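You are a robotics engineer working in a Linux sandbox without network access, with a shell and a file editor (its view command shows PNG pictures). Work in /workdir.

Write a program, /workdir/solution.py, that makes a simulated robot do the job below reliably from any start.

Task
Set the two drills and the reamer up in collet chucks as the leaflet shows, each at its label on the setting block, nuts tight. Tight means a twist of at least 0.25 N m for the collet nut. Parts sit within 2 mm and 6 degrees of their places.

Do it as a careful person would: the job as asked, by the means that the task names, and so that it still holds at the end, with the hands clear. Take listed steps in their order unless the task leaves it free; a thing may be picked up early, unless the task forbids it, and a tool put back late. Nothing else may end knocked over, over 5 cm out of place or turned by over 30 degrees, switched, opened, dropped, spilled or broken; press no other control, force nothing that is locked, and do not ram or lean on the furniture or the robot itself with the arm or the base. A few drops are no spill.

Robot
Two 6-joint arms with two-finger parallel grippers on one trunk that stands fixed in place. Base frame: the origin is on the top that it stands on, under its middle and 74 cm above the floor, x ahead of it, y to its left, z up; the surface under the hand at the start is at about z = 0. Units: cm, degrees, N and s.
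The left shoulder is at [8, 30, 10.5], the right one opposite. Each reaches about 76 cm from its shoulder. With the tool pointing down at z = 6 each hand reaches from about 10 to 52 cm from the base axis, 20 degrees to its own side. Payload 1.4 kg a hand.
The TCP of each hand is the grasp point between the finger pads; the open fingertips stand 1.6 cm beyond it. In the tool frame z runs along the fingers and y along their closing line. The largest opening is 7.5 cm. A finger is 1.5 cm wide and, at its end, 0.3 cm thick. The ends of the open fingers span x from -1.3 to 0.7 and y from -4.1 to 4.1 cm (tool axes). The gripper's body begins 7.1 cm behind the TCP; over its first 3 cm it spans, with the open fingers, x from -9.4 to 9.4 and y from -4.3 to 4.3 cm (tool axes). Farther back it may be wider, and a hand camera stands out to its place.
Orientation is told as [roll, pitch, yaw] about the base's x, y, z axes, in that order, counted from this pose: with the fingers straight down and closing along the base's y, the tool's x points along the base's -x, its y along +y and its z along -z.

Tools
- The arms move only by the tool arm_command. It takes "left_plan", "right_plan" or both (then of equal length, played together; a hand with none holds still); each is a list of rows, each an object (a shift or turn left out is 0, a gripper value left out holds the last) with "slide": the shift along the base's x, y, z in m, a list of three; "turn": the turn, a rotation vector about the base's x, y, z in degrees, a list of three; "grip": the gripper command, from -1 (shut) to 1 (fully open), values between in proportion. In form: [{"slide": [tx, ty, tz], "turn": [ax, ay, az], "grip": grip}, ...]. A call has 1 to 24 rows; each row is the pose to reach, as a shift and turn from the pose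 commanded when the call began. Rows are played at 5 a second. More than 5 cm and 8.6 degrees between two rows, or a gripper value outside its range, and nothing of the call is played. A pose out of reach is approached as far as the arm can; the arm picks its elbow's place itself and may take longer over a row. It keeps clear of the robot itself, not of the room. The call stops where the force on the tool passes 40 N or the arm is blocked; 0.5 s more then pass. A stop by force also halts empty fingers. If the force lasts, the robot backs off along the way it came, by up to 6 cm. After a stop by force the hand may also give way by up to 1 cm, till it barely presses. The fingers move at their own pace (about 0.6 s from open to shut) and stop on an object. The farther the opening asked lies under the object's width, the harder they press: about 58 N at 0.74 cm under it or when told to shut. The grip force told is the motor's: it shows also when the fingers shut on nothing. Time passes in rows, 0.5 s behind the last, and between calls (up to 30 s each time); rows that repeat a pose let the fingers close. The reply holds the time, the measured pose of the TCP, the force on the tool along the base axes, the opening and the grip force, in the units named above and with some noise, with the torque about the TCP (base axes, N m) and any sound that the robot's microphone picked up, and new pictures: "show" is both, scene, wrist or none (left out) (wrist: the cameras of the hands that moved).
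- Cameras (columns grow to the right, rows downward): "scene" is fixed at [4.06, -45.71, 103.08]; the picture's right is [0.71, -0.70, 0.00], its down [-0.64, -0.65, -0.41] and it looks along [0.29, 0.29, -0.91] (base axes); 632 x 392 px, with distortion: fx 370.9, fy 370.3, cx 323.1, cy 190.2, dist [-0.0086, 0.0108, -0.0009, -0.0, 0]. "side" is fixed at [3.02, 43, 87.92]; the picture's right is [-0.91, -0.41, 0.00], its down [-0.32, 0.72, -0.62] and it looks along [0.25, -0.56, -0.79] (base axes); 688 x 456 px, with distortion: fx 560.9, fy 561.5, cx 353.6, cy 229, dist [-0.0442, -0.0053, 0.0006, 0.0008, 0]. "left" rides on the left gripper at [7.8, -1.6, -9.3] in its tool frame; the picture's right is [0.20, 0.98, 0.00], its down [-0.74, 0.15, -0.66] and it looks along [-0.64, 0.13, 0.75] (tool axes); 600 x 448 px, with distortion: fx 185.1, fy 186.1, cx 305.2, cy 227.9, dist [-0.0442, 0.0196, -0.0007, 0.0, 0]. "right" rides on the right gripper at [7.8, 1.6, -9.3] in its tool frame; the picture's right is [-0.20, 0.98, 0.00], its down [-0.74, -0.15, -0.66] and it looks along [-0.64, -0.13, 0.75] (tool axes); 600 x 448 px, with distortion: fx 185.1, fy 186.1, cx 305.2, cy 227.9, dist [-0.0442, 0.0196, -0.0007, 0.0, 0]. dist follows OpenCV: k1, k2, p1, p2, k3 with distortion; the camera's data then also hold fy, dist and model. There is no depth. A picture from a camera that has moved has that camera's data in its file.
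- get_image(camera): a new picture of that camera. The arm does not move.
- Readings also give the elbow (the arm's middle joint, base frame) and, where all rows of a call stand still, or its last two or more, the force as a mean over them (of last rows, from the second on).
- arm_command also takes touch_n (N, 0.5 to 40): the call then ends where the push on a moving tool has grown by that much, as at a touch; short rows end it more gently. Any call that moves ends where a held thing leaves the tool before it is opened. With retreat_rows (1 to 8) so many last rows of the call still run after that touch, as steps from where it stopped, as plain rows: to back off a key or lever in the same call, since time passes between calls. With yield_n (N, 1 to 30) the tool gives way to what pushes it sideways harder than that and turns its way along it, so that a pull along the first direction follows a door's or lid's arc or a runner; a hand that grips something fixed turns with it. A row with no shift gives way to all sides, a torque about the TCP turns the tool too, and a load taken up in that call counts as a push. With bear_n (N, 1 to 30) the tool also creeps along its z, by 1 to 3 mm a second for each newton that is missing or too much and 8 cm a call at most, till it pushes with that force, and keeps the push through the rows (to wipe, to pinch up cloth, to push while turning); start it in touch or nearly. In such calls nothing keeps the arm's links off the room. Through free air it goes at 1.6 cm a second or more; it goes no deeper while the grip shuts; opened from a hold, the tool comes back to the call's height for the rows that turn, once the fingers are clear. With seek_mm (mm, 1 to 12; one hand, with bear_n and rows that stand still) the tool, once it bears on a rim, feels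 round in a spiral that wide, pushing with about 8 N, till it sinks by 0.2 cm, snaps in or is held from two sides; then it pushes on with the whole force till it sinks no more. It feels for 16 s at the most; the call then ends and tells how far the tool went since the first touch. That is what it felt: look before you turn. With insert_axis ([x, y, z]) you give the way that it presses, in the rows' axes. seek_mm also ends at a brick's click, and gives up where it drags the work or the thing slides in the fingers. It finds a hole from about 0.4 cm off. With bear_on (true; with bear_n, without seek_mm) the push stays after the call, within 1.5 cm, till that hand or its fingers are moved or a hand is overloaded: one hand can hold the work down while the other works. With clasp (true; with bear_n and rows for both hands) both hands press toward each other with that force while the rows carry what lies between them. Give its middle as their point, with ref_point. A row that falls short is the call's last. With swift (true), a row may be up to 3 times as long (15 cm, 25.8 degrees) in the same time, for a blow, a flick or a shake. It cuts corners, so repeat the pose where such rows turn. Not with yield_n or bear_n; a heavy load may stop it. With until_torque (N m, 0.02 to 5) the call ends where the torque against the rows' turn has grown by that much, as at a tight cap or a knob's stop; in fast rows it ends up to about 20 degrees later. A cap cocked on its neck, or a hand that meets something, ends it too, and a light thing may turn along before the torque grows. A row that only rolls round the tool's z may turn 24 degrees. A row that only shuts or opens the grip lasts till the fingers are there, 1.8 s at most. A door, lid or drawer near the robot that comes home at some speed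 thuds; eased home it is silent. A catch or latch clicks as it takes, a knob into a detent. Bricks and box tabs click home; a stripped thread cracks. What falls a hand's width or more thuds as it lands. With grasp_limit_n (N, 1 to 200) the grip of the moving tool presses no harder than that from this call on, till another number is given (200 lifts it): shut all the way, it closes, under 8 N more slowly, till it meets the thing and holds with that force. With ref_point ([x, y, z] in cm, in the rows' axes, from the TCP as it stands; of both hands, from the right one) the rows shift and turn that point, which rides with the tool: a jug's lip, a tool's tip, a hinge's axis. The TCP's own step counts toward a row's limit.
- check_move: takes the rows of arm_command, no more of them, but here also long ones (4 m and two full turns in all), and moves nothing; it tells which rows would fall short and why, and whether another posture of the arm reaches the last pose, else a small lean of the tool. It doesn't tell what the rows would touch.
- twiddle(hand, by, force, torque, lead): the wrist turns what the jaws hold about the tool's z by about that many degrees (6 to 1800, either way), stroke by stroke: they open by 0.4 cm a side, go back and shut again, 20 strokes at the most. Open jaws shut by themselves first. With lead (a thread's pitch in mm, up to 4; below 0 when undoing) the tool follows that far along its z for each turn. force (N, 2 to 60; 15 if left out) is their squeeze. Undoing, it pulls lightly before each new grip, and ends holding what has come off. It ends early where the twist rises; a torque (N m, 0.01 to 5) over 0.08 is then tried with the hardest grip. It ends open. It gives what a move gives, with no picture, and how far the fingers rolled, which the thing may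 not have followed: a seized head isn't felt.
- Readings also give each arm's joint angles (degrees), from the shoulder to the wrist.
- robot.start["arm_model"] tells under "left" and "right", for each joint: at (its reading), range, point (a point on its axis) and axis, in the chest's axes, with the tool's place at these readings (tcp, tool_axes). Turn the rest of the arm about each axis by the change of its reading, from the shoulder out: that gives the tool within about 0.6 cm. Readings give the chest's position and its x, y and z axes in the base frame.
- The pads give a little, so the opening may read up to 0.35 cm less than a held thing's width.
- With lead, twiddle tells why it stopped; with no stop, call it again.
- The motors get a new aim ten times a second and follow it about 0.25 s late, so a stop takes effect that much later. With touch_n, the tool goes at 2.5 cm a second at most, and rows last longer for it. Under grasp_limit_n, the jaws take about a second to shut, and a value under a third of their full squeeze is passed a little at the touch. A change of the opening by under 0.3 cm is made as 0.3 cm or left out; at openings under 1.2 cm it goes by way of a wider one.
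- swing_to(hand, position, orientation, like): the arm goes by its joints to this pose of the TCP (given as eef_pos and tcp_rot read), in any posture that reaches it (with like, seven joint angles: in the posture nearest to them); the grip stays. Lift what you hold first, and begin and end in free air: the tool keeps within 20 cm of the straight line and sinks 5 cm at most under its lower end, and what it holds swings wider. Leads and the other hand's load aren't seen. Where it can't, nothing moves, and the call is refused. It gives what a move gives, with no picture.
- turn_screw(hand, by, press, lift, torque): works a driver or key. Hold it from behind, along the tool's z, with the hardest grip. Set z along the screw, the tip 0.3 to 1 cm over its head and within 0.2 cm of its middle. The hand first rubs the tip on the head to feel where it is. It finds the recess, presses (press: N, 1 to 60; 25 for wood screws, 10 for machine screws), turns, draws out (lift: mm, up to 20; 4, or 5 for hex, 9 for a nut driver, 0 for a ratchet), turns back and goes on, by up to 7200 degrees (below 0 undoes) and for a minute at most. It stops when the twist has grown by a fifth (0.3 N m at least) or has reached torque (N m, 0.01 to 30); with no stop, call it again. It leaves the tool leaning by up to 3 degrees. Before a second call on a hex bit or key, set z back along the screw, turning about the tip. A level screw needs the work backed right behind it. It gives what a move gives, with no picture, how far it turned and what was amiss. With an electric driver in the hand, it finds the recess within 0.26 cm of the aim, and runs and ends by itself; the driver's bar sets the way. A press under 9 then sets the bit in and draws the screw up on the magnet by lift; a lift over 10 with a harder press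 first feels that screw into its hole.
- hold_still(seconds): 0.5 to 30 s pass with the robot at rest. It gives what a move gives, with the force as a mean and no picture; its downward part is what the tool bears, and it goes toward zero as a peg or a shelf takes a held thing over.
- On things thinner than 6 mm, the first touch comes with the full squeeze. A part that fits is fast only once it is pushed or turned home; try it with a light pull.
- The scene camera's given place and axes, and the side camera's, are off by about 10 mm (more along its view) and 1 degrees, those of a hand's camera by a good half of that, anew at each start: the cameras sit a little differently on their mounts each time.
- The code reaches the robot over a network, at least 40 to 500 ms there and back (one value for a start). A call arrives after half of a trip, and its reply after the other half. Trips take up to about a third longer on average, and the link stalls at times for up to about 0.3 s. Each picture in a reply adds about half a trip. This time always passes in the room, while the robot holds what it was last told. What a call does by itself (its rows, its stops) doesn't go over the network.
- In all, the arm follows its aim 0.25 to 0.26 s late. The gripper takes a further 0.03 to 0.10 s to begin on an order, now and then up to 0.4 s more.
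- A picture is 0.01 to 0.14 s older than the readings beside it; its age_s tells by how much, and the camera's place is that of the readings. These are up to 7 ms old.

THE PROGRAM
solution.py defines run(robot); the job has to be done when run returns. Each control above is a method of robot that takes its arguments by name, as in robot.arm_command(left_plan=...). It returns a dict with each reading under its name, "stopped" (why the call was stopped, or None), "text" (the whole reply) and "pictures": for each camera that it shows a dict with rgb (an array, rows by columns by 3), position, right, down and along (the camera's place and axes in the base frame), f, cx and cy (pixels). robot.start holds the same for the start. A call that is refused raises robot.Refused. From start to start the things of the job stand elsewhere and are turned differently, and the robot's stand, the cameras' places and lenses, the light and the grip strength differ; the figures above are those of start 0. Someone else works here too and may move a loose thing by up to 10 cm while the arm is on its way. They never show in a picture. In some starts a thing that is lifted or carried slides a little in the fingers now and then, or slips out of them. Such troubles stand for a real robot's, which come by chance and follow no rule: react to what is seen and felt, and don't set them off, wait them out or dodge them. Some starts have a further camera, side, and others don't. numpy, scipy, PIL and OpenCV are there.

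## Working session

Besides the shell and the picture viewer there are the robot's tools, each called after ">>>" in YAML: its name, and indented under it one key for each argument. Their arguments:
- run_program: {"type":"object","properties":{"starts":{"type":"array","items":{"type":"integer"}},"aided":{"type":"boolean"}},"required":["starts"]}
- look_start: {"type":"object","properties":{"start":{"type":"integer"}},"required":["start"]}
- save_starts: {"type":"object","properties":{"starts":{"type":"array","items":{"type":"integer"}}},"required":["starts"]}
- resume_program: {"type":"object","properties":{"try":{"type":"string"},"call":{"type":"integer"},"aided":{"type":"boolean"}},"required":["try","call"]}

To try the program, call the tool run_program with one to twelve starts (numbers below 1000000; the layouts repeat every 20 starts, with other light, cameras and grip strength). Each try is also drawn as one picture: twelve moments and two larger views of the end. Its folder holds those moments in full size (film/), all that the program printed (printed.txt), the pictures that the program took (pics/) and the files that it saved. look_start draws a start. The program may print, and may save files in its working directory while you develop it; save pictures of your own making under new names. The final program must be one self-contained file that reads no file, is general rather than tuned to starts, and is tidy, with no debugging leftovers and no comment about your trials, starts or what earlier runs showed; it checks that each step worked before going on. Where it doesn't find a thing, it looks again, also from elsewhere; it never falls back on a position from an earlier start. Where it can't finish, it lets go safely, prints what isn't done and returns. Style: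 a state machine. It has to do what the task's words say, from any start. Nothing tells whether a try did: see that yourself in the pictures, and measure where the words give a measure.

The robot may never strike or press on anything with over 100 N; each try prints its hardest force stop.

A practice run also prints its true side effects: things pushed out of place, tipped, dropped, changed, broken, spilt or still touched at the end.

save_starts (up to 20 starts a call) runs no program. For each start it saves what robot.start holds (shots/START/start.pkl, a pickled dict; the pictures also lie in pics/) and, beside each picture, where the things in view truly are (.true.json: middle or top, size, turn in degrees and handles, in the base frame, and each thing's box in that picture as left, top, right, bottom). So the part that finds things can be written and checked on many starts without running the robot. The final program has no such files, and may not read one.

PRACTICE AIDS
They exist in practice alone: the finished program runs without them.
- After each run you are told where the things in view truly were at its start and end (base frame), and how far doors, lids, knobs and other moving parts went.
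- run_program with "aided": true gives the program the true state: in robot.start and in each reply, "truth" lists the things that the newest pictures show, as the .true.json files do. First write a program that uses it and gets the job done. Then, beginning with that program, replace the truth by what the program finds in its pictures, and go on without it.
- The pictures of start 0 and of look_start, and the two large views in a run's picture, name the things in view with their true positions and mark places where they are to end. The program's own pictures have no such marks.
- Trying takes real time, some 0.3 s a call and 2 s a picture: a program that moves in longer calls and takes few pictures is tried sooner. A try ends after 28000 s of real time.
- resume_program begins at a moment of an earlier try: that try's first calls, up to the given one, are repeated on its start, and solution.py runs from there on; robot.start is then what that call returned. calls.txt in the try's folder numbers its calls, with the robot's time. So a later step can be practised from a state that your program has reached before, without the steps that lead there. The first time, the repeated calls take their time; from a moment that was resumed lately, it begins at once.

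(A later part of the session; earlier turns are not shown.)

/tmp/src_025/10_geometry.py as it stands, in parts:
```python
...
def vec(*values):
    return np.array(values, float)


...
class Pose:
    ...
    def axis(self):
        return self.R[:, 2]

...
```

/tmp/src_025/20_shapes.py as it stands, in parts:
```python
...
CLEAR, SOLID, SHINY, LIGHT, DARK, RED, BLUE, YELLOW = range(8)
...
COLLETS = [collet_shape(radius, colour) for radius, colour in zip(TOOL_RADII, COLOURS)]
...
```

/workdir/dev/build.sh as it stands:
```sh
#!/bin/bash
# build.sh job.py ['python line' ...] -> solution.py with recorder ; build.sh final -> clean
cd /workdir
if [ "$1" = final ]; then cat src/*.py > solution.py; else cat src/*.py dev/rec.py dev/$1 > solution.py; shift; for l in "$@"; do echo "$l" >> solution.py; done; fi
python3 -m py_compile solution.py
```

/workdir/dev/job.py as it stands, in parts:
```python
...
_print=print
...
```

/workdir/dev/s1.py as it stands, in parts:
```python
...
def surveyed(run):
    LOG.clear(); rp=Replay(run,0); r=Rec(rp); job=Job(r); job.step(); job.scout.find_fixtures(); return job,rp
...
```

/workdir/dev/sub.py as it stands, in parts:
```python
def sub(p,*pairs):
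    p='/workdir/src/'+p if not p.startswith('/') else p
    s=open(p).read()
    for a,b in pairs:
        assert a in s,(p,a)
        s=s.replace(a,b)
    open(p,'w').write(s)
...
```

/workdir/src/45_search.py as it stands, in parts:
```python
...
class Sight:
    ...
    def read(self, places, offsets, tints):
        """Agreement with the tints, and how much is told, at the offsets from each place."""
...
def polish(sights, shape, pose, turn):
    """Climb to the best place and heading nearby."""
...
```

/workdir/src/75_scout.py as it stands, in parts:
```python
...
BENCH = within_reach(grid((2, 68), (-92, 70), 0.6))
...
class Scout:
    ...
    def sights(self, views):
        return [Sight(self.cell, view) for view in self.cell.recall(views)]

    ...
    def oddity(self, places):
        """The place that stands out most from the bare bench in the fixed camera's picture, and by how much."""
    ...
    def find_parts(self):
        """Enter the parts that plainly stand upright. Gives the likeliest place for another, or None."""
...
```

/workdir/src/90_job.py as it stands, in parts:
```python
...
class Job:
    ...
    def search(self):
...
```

```bash
cd /workdir && cat src/40_belief.py src/45_search.py
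```

```text
# ---------------------------------------------------------------- what is believed about the cell

def spread_of(shift, turn):
    """Standard deviations of a pose: cm and degrees, one number or three each."""
    return np.r_[np.broadcast_to(shift, 3), np.broadcast_to(turn, 3) * DEG]


def doubt(shape, R, shift, turn, spin=0.0, pivot=None):
    """The spread of a shape's pose: along and about its carrier's axes, and about its own axis."""
    turns = np.c_[R.T * turn, Z * spin] * DEG
    turns[2] *= not shape.round
    return np.block([[R.T * shift, skew(shape.centre if pivot is None else pivot) @ turns], [np.zeros((3, 3)), turns]])


class Filter:
    """One Kalman filter over the errors of the arms, the cameras and every thing's pose."""

    def __init__(self):
        self.covariance = np.zeros((0, 0))
        self.members = []

    def enrol(self, member, deviations):
        start = len(self.covariance)
        member.slot = slice(start, start + len(deviations))
        self.covariance = np.pad(self.covariance, (0, len(deviations)))
        self.members.append(member)
        self.reset(member.slot, deviations)

    def reset(self, slot, deviations, kept=0.0):
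        self.covariance[slot] *= kept
        self.covariance[:, slot] *= kept
        self.loosen(slot, np.asarray(deviations) * np.sqrt(1 - kept * kept))

    def loosen(self, slot, deviations):
        deviations = np.diag(deviations) if np.ndim(deviations) == 1 else deviations
        self.covariance[slot, slot] += deviations @ deviations.T

    @contextmanager
    def supposing(self):
        """Whatever is taken in meanwhile is forgotten afterwards."""
        covariance, states = self.covariance.copy(), [dict(vars(member)) for member in self.members]
        yield
        self.covariance = covariance
        for member, state in zip(self.members, states):
            vars(member).update(state)

    def blank(self):
        return np.zeros((6, len(self.covariance)))

    def spread(self, jacobian):
        return np.linalg.cholesky(jacobian @ self.covariance @ jacobian.T + np.diag([1e-6] * 3 + [1e-8] * 3))

    def absorb(self, jacobian, spread, fit):
        gain = np.linalg.solve(spread, jacobian @ self.covariance).T
        self.covariance -= gain @ (np.eye(6) - np.linalg.inv(np.eye(6) + fit.information)) @ gain.T
        self.correct(gain @ fit.offset)

    def observe(self, row, surprise, deviation):
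        """Take in one measured number, which depends on the errors as the row tells."""
        gain = self.covariance @ row / (row @ self.covariance @ row + deviation ** 2)
        self.covariance -= np.outer(gain, row @ self.covariance)
        self.correct(gain * surprise)

    def correct(self, correction):
        for member in self.members:
            member.correct(correction[member.slot])


class Thing:
    """A rigid thing, placed in the base frame or carried by an arm."""

    def __init__(self, kalman, name, shape, placement, deviations, carrier=None):
        self.kalman, self.name, self.shape = kalman, name, shape
        self.placement, self.carrier = placement, carrier
        kalman.enrol(self, deviations)

    @property
    def pose(self):
        return self.carrier.pose @ self.placement if self.carrier else self.placement

    @property
    def centre(self):
        return self.pose @ self.shape.centre

    def put(self, placement, deviations, carrier=None):
        self.placement, self.carrier = placement, carrier
        self.kalman.reset(self.slot, deviations)

    def change(self, step):
        """Move the belief by a pose given in its own axes; the doubt keeps its directions."""
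        matrix, covariance = step.inverse.twists(), self.kalman.covariance
        covariance[self.slot] = matrix @ covariance[self.slot]
        covariance[:, self.slot] = covariance[:, self.slot] @ matrix.T
        self.placement = self.placement @ step

    def correct(self, twist):
        self.placement = self.placement.nudged(twist)

    def jacobian(self):
        matrix = self.carrier.jacobian() if self.carrier else self.kalman.blank()
        matrix[:, self.slot] = self.pose.twists()
        return matrix


class Camera(Thing):
    def __init__(self, kalman, name, placement, deviations, carrier=None):
        super().__init__(kalman, name, None, placement, deviations, carrier)
        self.bench = None


class Linkage:
    """Where a hand truly is, given its joint readings: a shifted foot, offsets, sag and play."""
    SAG = vec(0, 0.3, 0, -0.35, -0.3, -0.08)
    SAG_FREE = vec(0, 0, 100, 70, 90, 0)
    PLAY = vec(0.13, 0.1, 0.1, 0.14, 0.14, 0.16)

    def __init__(self, kalman, side):
        self.kalman, self.side = kalman, side
        self.errors = np.r_[np.zeros(12), self.SAG, np.zeros(6)]
        self.q = self.pose = None
        kalman.enrol(self, np.r_[spread_of((0.7, 0.5, 0.25), (0.4, 0.7, 0.3)),
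                                 0.7, 0.7, 0.7, 1.6, 1.6, 1.6, np.full(6, 0.15), self.PLAY])

    def solve(self, q):
        e = self.errors
        tool, places, axes = chain(self.side, q + e[6:12] + e[12:18] * (q - self.SAG_FREE) * DEG + e[18:])
        base = Pose(foot(self.side) + e[:3], rotation(e[3:6])) @ Pose(-foot(self.side))
        return base @ tool, base @ places, axes @ base.R.T

    def move_to(self, q, play=None):
        if self.q is not None and np.abs(q - self.q).max() > 0.05:
            kept = 0.8 * np.exp(-np.abs(q - self.q).max() / 20)
            self.kalman.reset(slice(self.slot.stop - 6, self.slot.stop), self.PLAY, kept)
            play = self.errors[18:] * kept if play is None else play
        if play is not None:
            self.errors = np.r_[self.errors[:18], play]
        self.q = q
        self.correct(0)

    def correct(self, step):
        self.errors = self.errors + step
        self.pose, self.places, self.axes = self.solve(self.q)

    def jacobian(self):
        joints = np.vstack([np.cross(self.places, self.axes).T, self.axes.T]) * DEG
        matrix = self.kalman.blank()
        matrix[:, self.slot] = np.hstack([Pose(foot(self.side)).twists(), joints,
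                                          joints * (self.q - self.SAG_FREE) * DEG, joints])
        return matrix

    def joints_for(self, tool):
        """The joint readings at which the hand truly has this pose, or None."""
        e = self.errors
        base = Pose(foot(self.side) + e[:3], rotation(e[3:6])) @ Pose(-foot(self.side))
        q = joints_for(self.side, base.inverse @ tool)
        if q is None:
            return None
        return q - e[6:12] - e[12:18] * (q - e[6:12] - self.SAG_FREE) * DEG - e[18:]


# ---------------------------------------------------------------- searching pictures for things

@dataclass
class Rest:
    """A way of lying on the bench, and a spot on the thing that gives it away."""
    pose: Pose
    yaws: range
    anchor: np.ndarray
    tint: int
    spot: float
    most: int


ON_SIDE = about(X, 90)
RESTS = {BLOCK: [Rest(Pose(), range(0, 360, 4), vec(-3.02, -3.94, BLOCK_TOP), BLUE, 0.35, 30)],
         CHUCK_STAND: [Rest(Pose(), range(0, 180, 9), vec(0, 0, 4.6), LIGHT, 2.8, 500)],
         TOOL_STAND: [Rest(Pose(), range(0, 360, 12), vec(0, 0, 2.5), LIGHT, 4.0, 400)],
         LEAFLET: [Rest(Pose(), range(-150, -20, 6), vec(0, -8.2, 3), LIGHT, 1.0, 900)],
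         NUT: [Rest(Pose(), range(1), vec(0, 0, 2.4), DARK, 1.4, 1000),
               Rest(Pose(2.03 * Z, ON_SIDE), range(0, 360, 30), vec(0, 0, 1.2), DARK, 0.9, 300),
               Rest(Pose(NUT_HEIGHT * Z, about(X, 180)), range(1), vec(0, 0, 0), DARK, 1.7, 300)],
         CHUCK: [Rest(Pose(0.3 * Z), range(0, 180, 60), vec(0, 0, 5), DARK, 1.9, 500),
                 Rest(Pose(2.3 * Z, ON_SIDE), range(0, 360, 24), vec(0, 0, 4.8), DARK, 1.0, 400),
                 Rest(Pose(0.85 * Z, about(X, 70)), range(0, 360, 24), vec(0, 0, 4.8), DARK, 1.0, 150),
                 Rest(Pose(9 * Z, about(X, 180)), range(0, 180, 60), vec(0, 0, 4), DARK, 1.7, 200)]}
RESTS.update({collet: [Rest(Pose(0.1 * Z), range(1), vec(0, 0, 3.5), colour, 0.8, 200),
                       Rest(Pose(0.87 * Z, about(X, 81.5)), range(0, 360, 20), vec(0, 0, 3.0), colour, 0.4, 60),
                       Rest(Pose(3.5 * Z, about(X, 180)), range(1), vec(0, 0, 0), LIGHT, 0.7, 100)]
              for collet, colour in zip(COLLETS, COLOURS)})
RESTS.update({tool: [Rest(Pose(radius * Z, ON_SIDE), range(0, 180, 6), vec(0, 0, 5), tint, 0.15, 400),
                     Rest(Pose(), range(1), vec(0, 0, 5), tint, 0.15, 400)]
              for tool, radius, tint in zip(TOOLS, TOOL_RADII, (YELLOW, DARK, SOLID))})
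BOXES = (BLOCK, CHUCK_STAND, TOOL_STAND)


def nearest_rest(shape, R):
    return min(RESTS[shape], key=lambda rest: abs(rest.pose.axis[2] - R[2, 2]))


class Sight:
    """A picture prepared for searching: known things and the arms tell nothing, plain boxes are background."""

    def __init__(self, cell, view, but=()):
        self.view, self.pose = view, view.camera.pose
        eye, ends = self.pose.p, view.ends()
        things = [thing for thing in cell.things if thing not in but]
        boxes = [thing for thing in things if thing.shape in BOXES]
        shares, masked = np.ones(len(ends)), cell.hidden(view.camera, ends, [*but, *boxes])
        for thing in things:
            for solid in thing.shape.solids if thing in boxes else ():
                shares = np.minimum(shares, solid.entry(thing.pose.local(eye), thing.pose.local(ends), 0))
            for solid in thing.shape.marks:
                masked |= solid.hides(thing.pose.local(eye), thing.pose.local(ends), 0.1)
        on_box = view.spread(shares < 1, 3)
        maps = view.tint_maps(on_box)
        told = np.repeat(1 - view.spread(masked, 5)[None], len(maps), 0)
        told[:, [0, -1]] = told[:, :, [0, -1]] = 0
        maps[CLEAR] += on_box * (-maps[DARK] - maps[CLEAR])
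        told[[SOLID, SHINY, LIGHT]] *= 1 - on_box
        heights = view.spread((1 - shares) * eye[2], 3)
        told[CLEAR] *= cv2.morphologyEx(heights, cv2.MORPH_GRADIENT, np.ones((3, 3))) < 0.02
        heights = np.broadcast_to(np.minimum(heights / 10, 1), told.shape)
        self.atlas = (np.stack([maps * told, told, heights], -1) * 127 + 127.5).astype(np.uint8)
        self.atlas = self.atlas.reshape(-1, *self.atlas.shape[2:])

    def shows(self, points):
        return self.view.frames(self.pose.local(points), -40)

    def pixels(self, places, offsets):
        points = self.pose.local(places).astype(np.float32)[:, None] + (offsets @ self.pose.R).astype(np.float32)
        return np.clip(self.view.pixels(points), 0, self.view.size - 1)

    def read(self, places, offsets, tints):
        """Agreement with the tints, and how much is told, at the offsets from each place."""
        uv = self.pixels(places, offsets)
        uv[..., 1] += tints * self.view.size[1]
        values = sample(self.atlas, uv) / np.float32(127) - 1
        sharpness = np.minimum(self.view.focal[0] / np.linalg.norm(places - self.pose.p, axis=1) / 5, 1) ** 2
        in_front = np.maximum(places[:, 2:] + offsets[:, 2], 0) > values[..., 2] * 10 - 0.7
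        return values[..., :2] * (sharpness[:, None] * in_front)[..., None]


def likeness(sights, shape, R, places):
    """From -1 to 1: how well the colours of a shape, turned by R, fit the pictures at each of the places."""
    tints = shape.skin[:, 6]
    shine = np.where(tints == SHINY, np.clip(2 * shape.skin[:, 3:6] @ R[2], 0, 1), 1)
    groups = np.c_[tints != CLEAR, tints == CLEAR, tints == nearest_rest(shape, R).tint] * shine[:, None]
    sums = np.zeros((len(places), 2, 3))
    for sight in sights:
        near = sight.shows(places + R @ shape.centre)
        if near.any():
            ways = (sight.pose.p - places[near]) @ R - shape.centre
            weight = shape.shown[(ways @ SIGHT_LINES.T).argmax(1)]
            values = sight.read(places[near], shape.skin[:, :3] @ R.T, tints) * weight[..., None]
            sums[near] += values.transpose(0, 2, 1) @ groups / (weight @ groups + 0.1)[:, None]
    body, around, telltale = (sums[:, 0] / (sums[:, 1] + 0.25)).T
    return body - 0.4 * np.maximum(body - around, 0) - 0.6 * np.maximum(body - telltale, 0)


def crispness(sight, shape, R, places):
    """How well the outline of a shape, turned by R, lies on a picture's edges at each of some places close together."""
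    middle = places.mean(0)[None]
    eye = (sight.pose.p - middle[0]) @ R
    edges = shape.outline(eye)
    edges = edges[~np.any([solid.hides(eye, edges[:, :3], -0.07) for solid in shape.solids], 0)]
    offsets = edges[:, :3] @ R.T
    along = (sight.pixels(middle, offsets + 0.1 * edges[:, 3:6] @ R.T) - sight.pixels(middle, offsets))[0]
    normals = along[:, ::-1] * (-1.8, 1.8) / (np.linalg.norm(along, axis=1, keepdims=True) + 1e-6)
    uv, image = sight.pixels(places, offsets), sight.view.blurred(1.2)
    step = contrast(sample(image, uv + normals) - sample(image, uv - normals), edges[:, 6:])
    told = sight.read(places, offsets, np.full(len(edges), CLEAR))[..., 1]
    return ((step / (step + 10) - 0.3) * told).sum(1) / (len(edges) + 1)


def agreement(sights, shape, R, places):
    edges = np.mean([crispness(sight, shape, R, places) for sight in sights], 0)
    return 2 * edges + likeness(sights, shape, R, places) / 2


def fluting(cell, view, tool):
    """Evidence that a tool's flutes are at the end where they are believed to be: the shank looks as the middle."""
    pose, camera = tool.pose, view.camera
    across = unit(cross(Z, pose.local(camera.pose.p))) * tool.shape.corners[:, 0].max()
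    along, aside = np.meshgrid(np.linspace(0, TOOL_LENGTH, 106), np.linspace(-0.75, 0.75, 7))
    points = pose @ (np.outer(along, Z) + np.outer(aside, across))
    seen = (view.frames(camera.pose.local(points)) & ~cell.hidden(camera, points, [tool])).reshape(7, -1).all(0)
    ends = np.flatnonzero((seen & seen[::-1])[10:31]) + 10
    if len(ends) < 8 or not seen[47:59].all():
        return 0.0
    strip = np.log(view.values(view.image, points).sum(-1) + 30).reshape(7, -1)
    grooves = np.diff(cv2.GaussianBlur(strip, (9, 1), 2), 2, axis=0)
    twists = strip - cv2.GaussianBlur(strip, (21, 1), 5)
    return sum(weight * np.log((np.abs(odd[:, -1 - ends]).mean() + 0.004) / (np.abs(odd[:, ends]).mean() + 0.004))
               for weight, odd in ((1, grooves - grooves[:, 47:59].mean(1, keepdims=True)), (0.5, twists)))


def knurling(cell, view, nut):
    """Evidence that a nut's mouth is at the end where it is believed to be: the knurl lies at that end."""
    pose, camera = nut.pose, view.camera
    facing = bearing(pose.local(camera.pose.p))
    points = pose @ np.vstack([ring(2.03, z, 60, span=(facing - 50, facing + 50))[:, :3]
                               for z in (0.35, 0.55, 0.75, 1.75, 1.95, 2.15)])
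    seen = (view.frames(camera.pose.local(points)) & ~cell.hidden(camera, points, [nut])).reshape(6, -1).all(0)
    if seen.sum() < 30 or not 35 < angle(pose.axis, camera.pose.p - nut.centre) < 145:
        return 0.0
    bands = np.log(view.values(view.image, points).sum(-1) + 30).reshape(2, 3, -1).mean(1)
    low, high = np.abs(bands - cv2.GaussianBlur(bands, (15, 1), 3))[:, seen].mean(1) + 0.004
    return np.log(low / high)


def patches(sights, places, radius, tint):
    """From -1 to 1: how well a level ring at each of the places shows one tint."""
    sums = np.zeros((len(places), 2))
    for sight in sights:
        near = sight.shows(places)
        if near.any():
            sums[near] += sight.read(places[near], ring(radius, 0, 8)[:, :3], np.full(8, tint)).mean(1)
    return (sums[:, 0] - 0.1) / (sums[:, 1] + 0.1)


def polish(sights, shape, pose, turn):
    """Climb to the best place and heading nearby."""
    for scale in (0.6, 0.3, 0.15):
        shifts, best = grid((-1, 1), (-1, 1), 1) * scale, (-2, pose)
        for degrees in (0, -turn * scale, turn * scale) if turn else (0,):
            turned = pose.turned(about(Z, degrees), pose @ shape.centre)
            scores = likeness(sights, shape, turned.R, turned.p + shifts)
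            if scores.max() > best[0]:
                best = scores.max(), turned.shifted(shifts[scores.argmax()])
        score, pose = best
    return score, pose


def search(sights, shape, places, count=1):
    """The likeliest poses of a shape resting at any of the places on the bench, with their scores."""
    found = []
    for rest in RESTS[shape]:
        anchors = places + Z * (rest.pose @ rest.anchor)[2]
        scores = patches(sights, anchors, rest.spot, rest.tint)
        anchors, scores = anchors[scores > -0.8], scores[scores > -0.8]
        if not len(anchors):
            continue
        if shape.reach < 8:
            scores -= np.maximum(patches(sights, anchors, 4.5, rest.tint) + 0.3, 0)
        anchors = anchors[np.argsort(-scores)[:rest.most]]
        turns = [about(Z, yaw) @ rest.pose.R for yaw in rest.yaws]
        scores = np.array([likeness(sights, shape, R, anchors - R @ rest.anchor) for R in turns])
        best, scores = scores.argmax(0), scores.max(0)
        for _ in range(2 * count + 2):
            i = scores.argmax()
            if scores[i] < 0.05:
                break
            pose = Pose(anchors[i] - turns[best[i]] @ rest.anchor, turns[best[i]])
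            found.append(polish(sights, shape, pose, rest.yaws.step if len(turns) > 1 else 0))
            scores[np.linalg.norm(anchors - anchors[i], axis=1) < 0.3 * shape.reach + 0.8] = -1
    chosen = []
    for score, pose in sorted(found, key=lambda item: -item[0]):
        if all(norm((pose @ shape.centre - other @ shape.centre)[:2]) > 3.9 for _, other in chosen):
            chosen.append((score, pose))
    return chosen[:count]
```

```bash
cd /workdir && cat > /tmp/t.py <<'E'
exec(open('/workdir/dev/s1.py').read().split("if __name__")[0])
_out=open('/dev/null','w')
for run in sys.argv[1:]:
    job,rp=surveyed(run); sc=job.scout; lead=sc.find_parts()
    S=sc.sights(sc.views)
    for p in job.chart.missing:
        if p.shape in COLLETS:
            _print(run,p.name,p.kind.least,[(round(float(s),2),np.round(q@p.shape.centre,1),round(q.axis[2],1)) for s,q in search(S,p.shape,BENCH,5)])
    _print('  oddity',sc.oddity(BENCH),[(p.name,p.centre) for p in job.chart.loose if p.shape in COLLETS])
E
python3 /tmp/t.py 024_start108 023_start112 021_start112 020_start122 024_start118 024_start119; sed -n '/^COLLETS/,/^TOOL/p' src/20_shapes.py | head -40; grep -n "Kind(" -B3 -A12 src/20_shapes.py | tail -60
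```

```text
024_start108 small collet 0.38 [(0.42, array([54.5, 35. ,  1.8]), np.float64(-1.0)), (0.36, array([ 26.9, -81.4,   1.8]), np.float64(-1.0)), (0.35, array([ 10.4, -82.4,   1.8]), np.float64(-1.0)), (0.3, array([  4.1, -82.3,   1.8]), np.float64(-1.0)), (0.3, array([ 40.4, -59.8,   1.8]), np.float64(1.0))]
  oddity (np.float32(0.626409), array([ 51.2, -71.6,   1.5])) [('large collet', array([ 30.8 , -45.65,   1.75])), ('medium collet', array([ 26.75, -34.55,   1.75]))]
023_start112 small collet 0.38 [(0.43, array([56.3, 33.8,  1.8]), np.float64(-1.0)), (0.35, array([ 14.5, -81.1,   1.8]), np.float64(-1.0)), (0.35, array([  9.6, -81.2,   1.8]), np.float64(-1.0)), (0.34, array([58.6, 27.5,  1.8]), np.float64(-1.0)), (0.32, array([28.7, 48.1,  1.8]), np.float64(-1.0))]
  oddity (np.float32(0.7942821), array([24.2, -6.8,  1.5])) [('large collet', array([ 25.1 , -51.2 ,   1.75])), ('medium collet', array([ 19.25, -42.05,   1.75]))]
021_start112 small collet 0.38 [(0.43, array([56.3, 34. ,  1.8]), np.float64(-1.0)), (0.35, array([ 14.4, -81.2,   1.8]), np.float64(-1.0)), (0.35, array([ 10. , -81.2,   1.8]), np.float64(-1.0)), (0.34, array([58.9, 27.5,  1.8]), np.float64(-1.0)), (0.32, array([28.7, 48.1,  1.8]), np.float64(-1.0))]
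  oddity (np.float32(0.78305125), array([24.2, -6.8,  1.5])) [('large collet', array([ 25.25, -51.05,   1.75])), ('medium collet', array([ 19.4 , -42.05,   1.75]))]
020_start122 small collet 0.38 [(0.58, array([31.1, 48.9,  1.1]), np.float64(0.1)), (0.55, array([35.6, 47.4,  1.1]), np.float64(0.1)), (0.38, array([28.1, 51.8,  1.1]), np.float64(0.1)), (0.32, array([25.1, 34.7,  1.8]), np.float64(-1.0)), (0.29, array([30.2, 34.6,  1.8]), np.float64(-1.0))]
  oddity (np.float32(1.0653471), array([11.6, 13. ,  1.5])) [('large collet', array([ 55.85, -51.65,   1.75])), ('medium collet', array([ 51.95, -46.1 ,   1.75]))]
024_start118 medium collet 0.38 [(0.39, array([55.3, 34.9,  1.8]), np.float64(-1.0)), (0.37, array([ 16.6, -26.8,   1.8]), np.float64(1.0)), (0.19, array([62. , 39.5,  1.8]), np.float64(-1.0)), (0.16, array([57.8, 28.6,  1.8]), np.float64(-1.0)), (0.15, array([64.4, 32.6,  1.8]), np.float64(-1.0))]
  oddity (np.float32(0.6439785), array([36.8,  2.8,  1.5])) [('large collet', array([ 12.2 , -50.15,   1.75])), ('small collet', array([ 29.45, -57.2 ,   1.75]))]
024_start119 medium collet 0.38 [(0.39, array([56.6, 34. ,  1.8]), np.float64(-1.0)), (0.34, array([  9.4, -82.1,   1.8]), np.float64(-1.0)), (0.3, array([ 19.7, -29.6,   1.8]), np.float64(1.0)), (0.29, array([63.8, 39.2,  1.8]), np.float64(-1.0)), (0.22, array([65.9, 35.6,  1.8]), np.float64(-1.0))]
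  oddity (np.float32(0.8289507), array([ 20. , -30.2,   1.5])) [('large collet', array([ 40.98, -46.1 ,   2.18])), ('small collet', array([ 16.7 , -46.25,   1.75]))]
COLLETS = [collet_shape(radius, colour) for radius, colour in zip(TOOL_RADII, COLOURS)]
TOOLS = [tool_shape(radius, tint) for radius, tint in zip(TOOL_RADII, (YELLOW, DARK, LIGHT))]
286-NUT_HOLD = Hold(1.5, 0.8, 4.05)
287-CHUCK_HOLDS = Hold(7.6, 0.35, 3.18), Hold(4.75, 0.2, 4.6), Hold(2.2, 0.3, 1.75)
288-COLLET_HOLDS = Hold(3.1, 0.8, 2.45), Hold(2.3, 0.8, 2.42), Hold(COLLET_LENGTH / 2, 0.8, COLLET_LENGTH, 90)
289:CHUCK_KIND = Kind('chuck', CHUCK, CHUCK_HOLDS, 0.0, SHANK, 0.5, 0.76)
290:NUT_KIND = Kind('nut', NUT, (NUT_HOLD, Hold(NUT_HEIGHT / 2, 1.5, NUT_HEIGHT, 90)), 8.56, 7.6, 0.55, 0.72)
291:COLLET_KINDS = [Kind(size + ' collet', shape, COLLET_HOLDS, 6.65, 2.35, 0.38, 0.54)
292-                for size, shape in zip(('large', 'small', 'medium'), COLLETS)]
293:TOOL_KINDS = [Kind(name, shape, tuple(Hold(height, 0.0, 2 * radius - 0.12) for height in (6.8, 4.0, 9.3, 1.2)),
294-                   5.65, 4.5, 0.3, 0.92)
295-              for name, shape, radius in zip(('spot drill', 'twist drill', 'reamer'), TOOLS, TOOL_RADII)]
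296-STEPS = ([CHUCK_KIND] * 3, COLLET_KINDS, TOOL_KINDS, [NUT_KIND] * 3)
297-
298-
299-class HandShape:
300-    """The gripper in the tool frame; the left one mirrors the right."""
301-    # Finger (-1 or 1), the ends of a silhouette edge, points on it, least opening that shows it.
302-    EDGES = ((-1, (0.77, -2.0, -4.64), (0.77, -0.68, -1.47), 10, 0),
303-             (-1, (0.75, -0.54, -0.72), (0.76, -0.21, 1.08), 5, 0),
304-             (-1, (0.63, -2.29, -6.51), (0.65, -2.27, -5.1), 5, 0),
305-             (-1, (-1.15, -0.01, 0.71), (-4.85, -0.23, -3.4), 10, 3),
```

```bash
cd /workdir && python3 - <<'E'
exec(open('dev/sub.py').read())
sub('45_search.py',('''    spot: float
    most: int
''','''    spot: float
    most: int
    handicap: float = 0.0    # where many other things look alike
'''),('vec(0, 0, 0), LIGHT, 0.7, 100)]','vec(0, 0, 0), LIGHT, 0.7, 100, 0.2)]'),
('''            found.append(polish(sights, shape, pose, rest.yaws.step if len(turns) > 1 else 0))
''','''            score, pose = polish(sights, shape, pose, rest.yaws.step if len(turns) > 1 else 0)
            found.append((score - rest.handicap, pose))
'''))
E
(timeout 500 python3 dev/s9.py 023_start112 021_start112 020_start122 > /tmp/a.txt 2>&1 &); python3 dev/s9.py 024_start108 024_start118 024_start119 020_start117; cat /tmp/a.txt
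```

```text
024_start108 ['small collet'] [ 40.4  -59.75   1.85] ('small collet', [39.9, -60.0, 1.8])  []
024_start118 ['medium collet'] [ 16.55 -26.75   1.85] ('medium collet', [16.2, -27.0, 1.8])  []
024_start119 ['medium collet'] [ 20.  -30.2   1.5] ('medium collet', [19.2, -29.5, 1.8])  []
020_start117 ['large collet'] [ 25.27 -47.96   1.13] ('large collet', [25.4, -48.0, 1.1])  []
023_start112 ['small collet'] [24.2 -6.8  1.5] ('collet nut', [20.7, -3.7, 1.3])  []
021_start112 ['small collet'] [ 30.65 -58.7    1.85] ('small collet', [30.5, -58.5, 1.8])  []
020_start122 ['small collet', 'nut'] [ 9.95 13.4   2.03] ('collet nut', [9.8, 14.1, 1.3])  []
```

```bash
cd /workdir && cp -r src /tmp/src_026 && dev/build.sh job.py "LIMIT=lambda job: last()['time']>3000 or job.setbacks>=8" && tail -3 solution.py
```

```text
    _J[0]=s; _step(s)
Job.step=_stepping
LIMIT=lambda job: last()['time']>3000 or job.setbacks>=8
```

>>> run_program:
  starts: [160,165,167,173,175,177]
  aided: true

```text
start 160: the program ran to its end; ended at 1248 s after 435 calls; force stops 0; side effects: none; picture: runs/026_start160/film.png
truly, at the start (base frame, cm): collet chuck middle [46.1, 18.6, 5.1], turned -111.0 degrees; large collet middle [19.3, -49.2, 1.8], turned 59.0 degrees; spot drill middle [43.9, -54.8, 5.7], turned -80.0 degrees; collet chuck middle [52.5, 0.5, 2.4], turned 78.0 degrees; small collet middle [19.4, -56.2, 1.8], turned 115.0 degrees; twist drill middle [41.8, -42.6, 5.7], turned -80.0 degrees; collet chuck middle [37.5, -6.8, 2.4], turned 38.0 degrees; medium collet middle [13.9, -41.8, 1.8], turned -141.0 degrees; reamer middle [42.9, -48.7, 5.7], turned -80.0 degrees; collet nut middle [12.4, 9.1, 1.3], turned 178.0 degrees; collet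 nut middle [26.6, 11.8, 1.3], turned -85.0 degrees; collet nut middle [14.7, -4.7, 1.3], turned 28.0 degrees; chuck stand middle [43.3, 11.4, 2.3], turned -111.0 degrees; drill stand middle [39.9, -49.2, 1.7], turned -80.0 degrees; safety goggles middle [64.0, 35.0, 3.7], turned -70.0 degrees; notebook middle [61.0, -68.0, 0.7], turned -102.0 degrees
truly, at the end (base frame, cm): collet chuck middle [31.0, -18.0, 5.3], turned -92.0 degrees; large collet middle [31.0, -9.5, 9.2], turned 160.0 degrees; spot drill middle [31.0, -9.5, 11.7], turned -15.0 degrees; collet chuck middle [31.0, -9.5, 5.3], turned 88.0 degrees; small collet middle [31.0, -18.0, 9.2], turned -163.0 degrees; twist drill middle [31.0, -18.0, 11.7], turned -35.0 degrees; collet chuck middle [31.0, -26.5, 5.3], turned 88.0 degrees; reamer middle [31.0, -26.5, 11.7], turned -58.0 degrees; collet nut middle [31.0, -26.5, 10.0], turned 88.0 degrees; collet nut middle [31.0, -9.5, 10.0], turned -119.0 degrees; collet nut middle [31.0, -18.0, 10.0], turned -47.0 degrees; drill stand middle [39.9, -49.2, 1.7], turned -80.0 degrees
grasp: the nut has slipped out of the fingers

start 165: the program ran to its end; ended at 1194 s after 413 calls; force stops 0; side effects: none; picture: runs/026_start165/film.png
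truly, at the start (base frame, cm): collet chuck middle [51.2, 11.3, 4.5], turned 167.0 degrees; large collet middle [30.0, -46.4, 2.2], turned -108.0 degrees; spot drill middle [33.9, -54.2, 5.7], turned -108.0 degrees; collet chuck middle [21.6, 4.9, 2.1], turned 85.0 degrees; small collet middle [13.0, -56.4, 1.8], turned 90.0 degrees; twist drill middle [37.6, -42.4, 5.7], turned -108.0 degrees; collet chuck middle [41.1, -16.7, 4.5], turned 34.0 degrees; medium collet middle [16.4, -33.0, 1.8], turned -31.0 degrees; reamer middle [35.7, -48.3, 5.7], turned -108.0 degrees; collet nut middle [17.0, 20.4, 1.3], turned 30.0 degrees; collet nut middle [15.8, 9.3, 1.3], turned 161.0 degrees; collet nut middle [15.2, -0.6, 1.3], turned 55.0 degrees; drill stand middle [32.9, -47.4, 1.7], turned -108.0 degrees; safety goggles middle [59.0, 30.0, 3.7], turned -70.0 degrees; chuck stand middle [33.8, 9.5, 2.3], turned -94.0 degrees; leaflet middle [58.6, -30.3, 13.3], turned -83.0 degrees
truly, at the end (base frame, cm): collet chuck middle [26.0, -23.0, 5.3], turned 88.0 degrees; large collet middle [26.0, -14.5, 9.2], turned -58.0 degrees; spot drill middle [26.0, -14.5, 11.7], turned -27.0 degrees; collet chuck middle [26.0, -14.5, 5.3], turned -92.0 degrees; small collet middle [26.0, -23.0, 9.2], turned 177.0 degrees; twist drill middle [26.0, -23.0, 11.7], turned -75.0 degrees; collet chuck middle [26.0, -31.5, 5.3], turned 88.0 degrees; medium collet middle [26.0, -31.5, 9.2], turned 148.0 degrees; reamer middle [26.0, -31.5, 11.7], turned -84.0 degrees; collet nut middle [26.0, -14.5, 10.0], turned -19.0 degrees; collet nut middle [26.0, -23.0, 10.0], turned 83.0 degrees; collet nut middle [26.0, -31.5, 10.0], turned -45.0 degrees; drill stand middle [32.9, -47.4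, 1.7], turned -108.0 degrees
grasp: the hand does not get to the chuck

start 167: the program ran to its end; ended at 923 s after 307 calls; force stops 0; side effects: none; picture: runs/026_start167/film.png
truly, at the start (base frame, cm): collet chuck middle [38.6, 19.9, 4.5], turned -51.0 degrees; large collet middle [18.0, -56.3, 1.8], turned 56.0 degrees; spot drill middle [44.4, -55.1, 5.7], turned -79.0 degrees; collet chuck middle [32.7, 6.9, 2.4], turned -116.0 degrees; small collet middle [38.6, -65.3, 1.8], turned -10.0 degrees; twist drill middle [42.2, -42.9, 5.7], turned -79.0 degrees; collet chuck middle [40.0, -6.8, 5.1], turned -113.0 degrees; medium collet middle [26.0, -42.3, 1.8], turned 179.0 degrees; reamer middle [43.3, -49.0, 5.7], turned -79.0 degrees; collet nut middle [24.1, 11.2, 1.3], turned -118.0 degrees; collet nut middle [15.9, 0.2, 1.3], turned 42.0 degrees; collet nut middle [28.1, -6.1, 1.3], turned 97.0 degrees; drill stand middle [40.3, -49.6, 1.7], turned -79.0 degrees; safety goggles middle [64.0, 25.0, 3.7], turned -70.0 degrees; chuck stand middle [43.0, 0.3, 2.3], turned -113.0 degrees; leaflet middle [62.0, -35.5, 13.3], turned -94.0 degrees
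truly, at the end (base frame, cm): collet chuck middle [31.0, -19.5, 5.3], turned -92.0 degrees; large collet middle [31.0, -19.5, 9.2], turned 140.0 degrees; spot drill middle [31.0, -19.5, 11.7], turned -24.0 degrees; collet chuck middle [31.0, -36.5, 5.3], turned 88.0 degrees; small collet middle [31.0, -28.0, 9.2], turned 37.0 degrees; twist drill middle [31.0, -28.0, 11.7], turned -74.0 degrees; collet chuck middle [31.0, -28.0, 5.3], turned -92.0 degrees; medium collet middle [31.0, -36.6, 9.2], turned -88.0 degrees; reamer middle [31.0, -36.6, 11.7], turned -80.0 degrees; collet nut middle [31.0, -19.5, 10.0], turned -177.0 degrees; collet nut middle [31.0, -36.5, 10.0], turned -68.0 degrees; collet nut middle [31.0, -28.0, 10.0], turned 33.0 degrees; drill stand middle [40.3, -49.6, 1.7], turned -79.0 degrees

start 173: the program ran to its end; ended at 1077 s after 360 calls; force stops 0; side effects: none; picture: runs/026_start173/film.png
truly, at the start (base frame, cm): collet chuck middle [53.8, 11.2, 2.1], turned 90.0 degrees; large collet middle [35.7, -44.9, 2.2], turned -112.0 degrees; spot drill middle [38.9, -53.0, 5.7], turned -112.0 degrees; collet chuck middle [35.6, 5.6, 5.0], turned -96.0 degrees; small collet middle [24.6, -50.4, 1.8], turned 42.0 degrees; twist drill middle [43.6, -41.5, 5.7], turned -112.0 degrees; collet chuck middle [39.5, -3.7, 5.1], turned -96.0 degrees; medium collet middle [19.4, -47.4, 1.8], turned -124.0 degrees; reamer middle [41.2, -47.2, 5.7], turned -112.0 degrees; collet nut middle [20.2, 24.1, 1.3], turned -101.0 degrees; collet nut middle [27.0, 22.1, 1.3], turned 32.0 degrees; collet nut middle [21.9, 10.4, 1.3], turned -166.0 degrees; drill stand middle [38.4, -46.1, 1.7], turned -112.0 degrees;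 safety goggles middle [64.0, 35.0, 3.7], turned -70.0 degrees; chuck stand middle [40.3, 4.0, 2.3], turned -96.0 degrees; notebook middle [61.0, -68.0, 0.7], turned -102.0 degrees
truly, at the end (base frame, cm): collet chuck middle [31.0, -9.5, 5.3], turned 88.0 degrees; large collet middle [31.0, -9.4, 9.2], turned -52.0 degrees; spot drill middle [31.0, -9.4, 11.7], turned -28.0 degrees; collet chuck middle [31.0, -18.0, 5.3], turned -92.0 degrees; small collet middle [31.0, -18.0, 9.2], turned 111.0 degrees; twist drill middle [31.0, -18.0, 11.7], turned -77.0 degrees; collet chuck middle [31.0, -26.5, 5.3], turned -92.0 degrees; medium collet middle [31.0, -26.5, 9.2], turned -62.0 degrees; reamer middle [31.0, -26.6, 11.7], turned -77.0 degrees; collet nut middle [31.0, -9.5, 10.0], turned -152.0 degrees; collet nut middle [31.0, -18.0, 10.0], turned -31.0 degrees; collet nut middle [31.0, -26.5, 10.0], turned 120.0 degrees; drill stand middle [38.4, -46.1, 1.7], turned -112.0 degrees

start 175: the program ran to its end; ended at 683 s after 209 calls; force stops 0; side effects: none; picture: runs/026_start175/film.png
truly, at the start (base frame, cm): collet chuck middle [26.6, 30.9, 4.5], turned 26.0 degrees; large collet middle [19.9, -43.9, 1.8], turned -131.0 degrees; spot drill middle [44.9, -50.7, 5.7], turned -81.0 degrees; collet chuck middle [52.2, 9.1, 2.4], turned 76.0 degrees; small collet middle [26.8, -53.7, 1.8], turned 107.0 degrees; twist drill middle [43.0, -38.4, 5.7], turned -81.0 degrees; collet chuck middle [37.8, -1.0, 5.0], turned 22.0 degrees; medium collet middle [20.2, -34.5, 1.8], turned 126.0 degrees; reamer middle [43.9, -44.5, 5.7], turned -81.0 degrees; collet nut middle [19.0, 24.0, 1.3], turned 10.0 degrees; collet nut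 middle [15.9, 4.4, 1.3], turned -139.0 degrees; collet nut middle [19.4, -5.7, 1.3], turned -90.0 degrees; drill stand middle [41.0, -45.0, 1.7], turned -81.0 degrees; chuck stand middle [42.3, 10.6, 2.3], turned -102.0 degrees; safety goggles middle [64.0, 35.0, 3.7], turned -70.0 degrees; leaflet middle [65.7, -11.1, 13.3], turned -93.0 degrees
truly, at the end (base frame, cm): collet chuck middle [31.0, -18.0, 5.3], turned -91.0 degrees; large collet middle [19.9, -43.9, 1.8], turned -131.0 degrees; spot drill middle [44.9, -50.7, 5.7], turned -81.0 degrees; collet chuck middle [27.0, 13.3, 2.4], turned -180.0 degrees; small collet middle [26.8, -53.7, 1.8], turned 107.0 degrees; twist drill middle [43.0, -38.4, 5.7], turned -81.0 degrees; collet chuck middle [31.0, -26.5, 5.3], turned -91.0 degrees; medium collet middle [20.2, -34.5, 1.8], turned 126.0 degrees; reamer middle [43.9, -44.5, 5.7], turned -81.0 degrees; collet nut middle [17.2, 24.9, 1.3], turned 1.0 degrees; collet nut middle [15.9, 4.4, 1.3], turned -139.0 degrees; collet nut middle [19.4, -5.7, 1.3], turned -90.0 degrees; chuck stand middle [39.9, 10.9, 2.3], turned -100.0 degrees; drill stand middle [41.0, -45.0, 1.7], turned -81.0 degrees; safety goggles middle [64.0, 35.0, 3.7], turned -70.0 degrees
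insert: the left arm cannot reach along its way
insert: the left arm cannot reach along its way
insert: the left arm cannot reach along its way

start 177: the program ran to its end; ended at 1333 s after 449 calls; force stops 0; side effects: none; picture: runs/026_start177/film.png
truly, at the start (base frame, cm): collet chuck middle [46.4, 17.8, 4.5], turned 122.0 degrees; large collet middle [25.4, -48.0, 1.1], turned -138.0 degrees; spot drill middle [35.0, -56.8, 5.7], turned -101.0 degrees; collet chuck middle [46.8, 9.3, 4.5], turned -90.0 degrees; small collet middle [16.0, -62.0, 1.8], turned -72.0 degrees; twist drill middle [37.5, -44.6, 5.7], turned -101.0 degrees; collet chuck middle [41.1, -4.9, 4.5], turned 176.0 degrees; medium collet middle [22.0, -37.7, 1.8], turned 63.0 degrees; reamer middle [36.2, -50.7, 5.7], turned -101.0 degrees; collet nut middle [22.9, 23.4, 1.3], turned -62.0 degrees; collet nut middle [13.9, 3.8, 1.3], turned 63.0 degrees; collet nut middle [9.5, -6.5, 1.3], turned -79.0 degrees; drill stand middle [33.3, -50.1, 1.7], turned -101.0 degrees; safety goggles middle [59.0, 35.0, 3.7], turned -70.0 degrees; chuck stand middle [34.0, 12.0, 2.3], turned -90.0 degrees; leaflet middle [56.1, -19.0, 13.3], turned -87.0 degrees
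truly, at the end (base frame, cm): collet chuck middle [26.0, -9.5, 5.3], turned -92.0 degrees; large collet middle [26.0, -9.4, 9.2], turned -5.0 degrees; spot drill middle [26.0, -9.4, 11.7], turned -10.0 degrees; collet chuck middle [26.0, -18.0, 5.3], turned -92.0 degrees; twist drill middle [26.0, -18.0, 11.7], turned -48.0 degrees; collet chuck middle [26.0, -26.5, 5.3], turned 88.0 degrees; medium collet middle [26.0, -26.5, 9.2], turned 133.0 degrees; reamer middle [26.0, -26.5, 11.7], turned -163.0 degrees; collet nut middle [26.0, -9.5, 10.0], turned -157.0 degrees; collet nut middle [26.0, -26.5, 10.0], turned -39.0 degrees; collet nut middle [26.0, -18.0, 10.0], turned -153.0 degrees; drill stand middle [33.3, -50.1, 1.7], turned -101.0 degrees; chuck stand middle [33.6, 12.0, 2.3], turned -88.0 degrees
grasp: the chuck has slipped out of the fingers
insert: the chuck has slipped out of the fingers
carry: the reamer has slipped out of the fingers
grasp: the hand does not get to the reamer
carry: the nut has slipped out of the fingers
```

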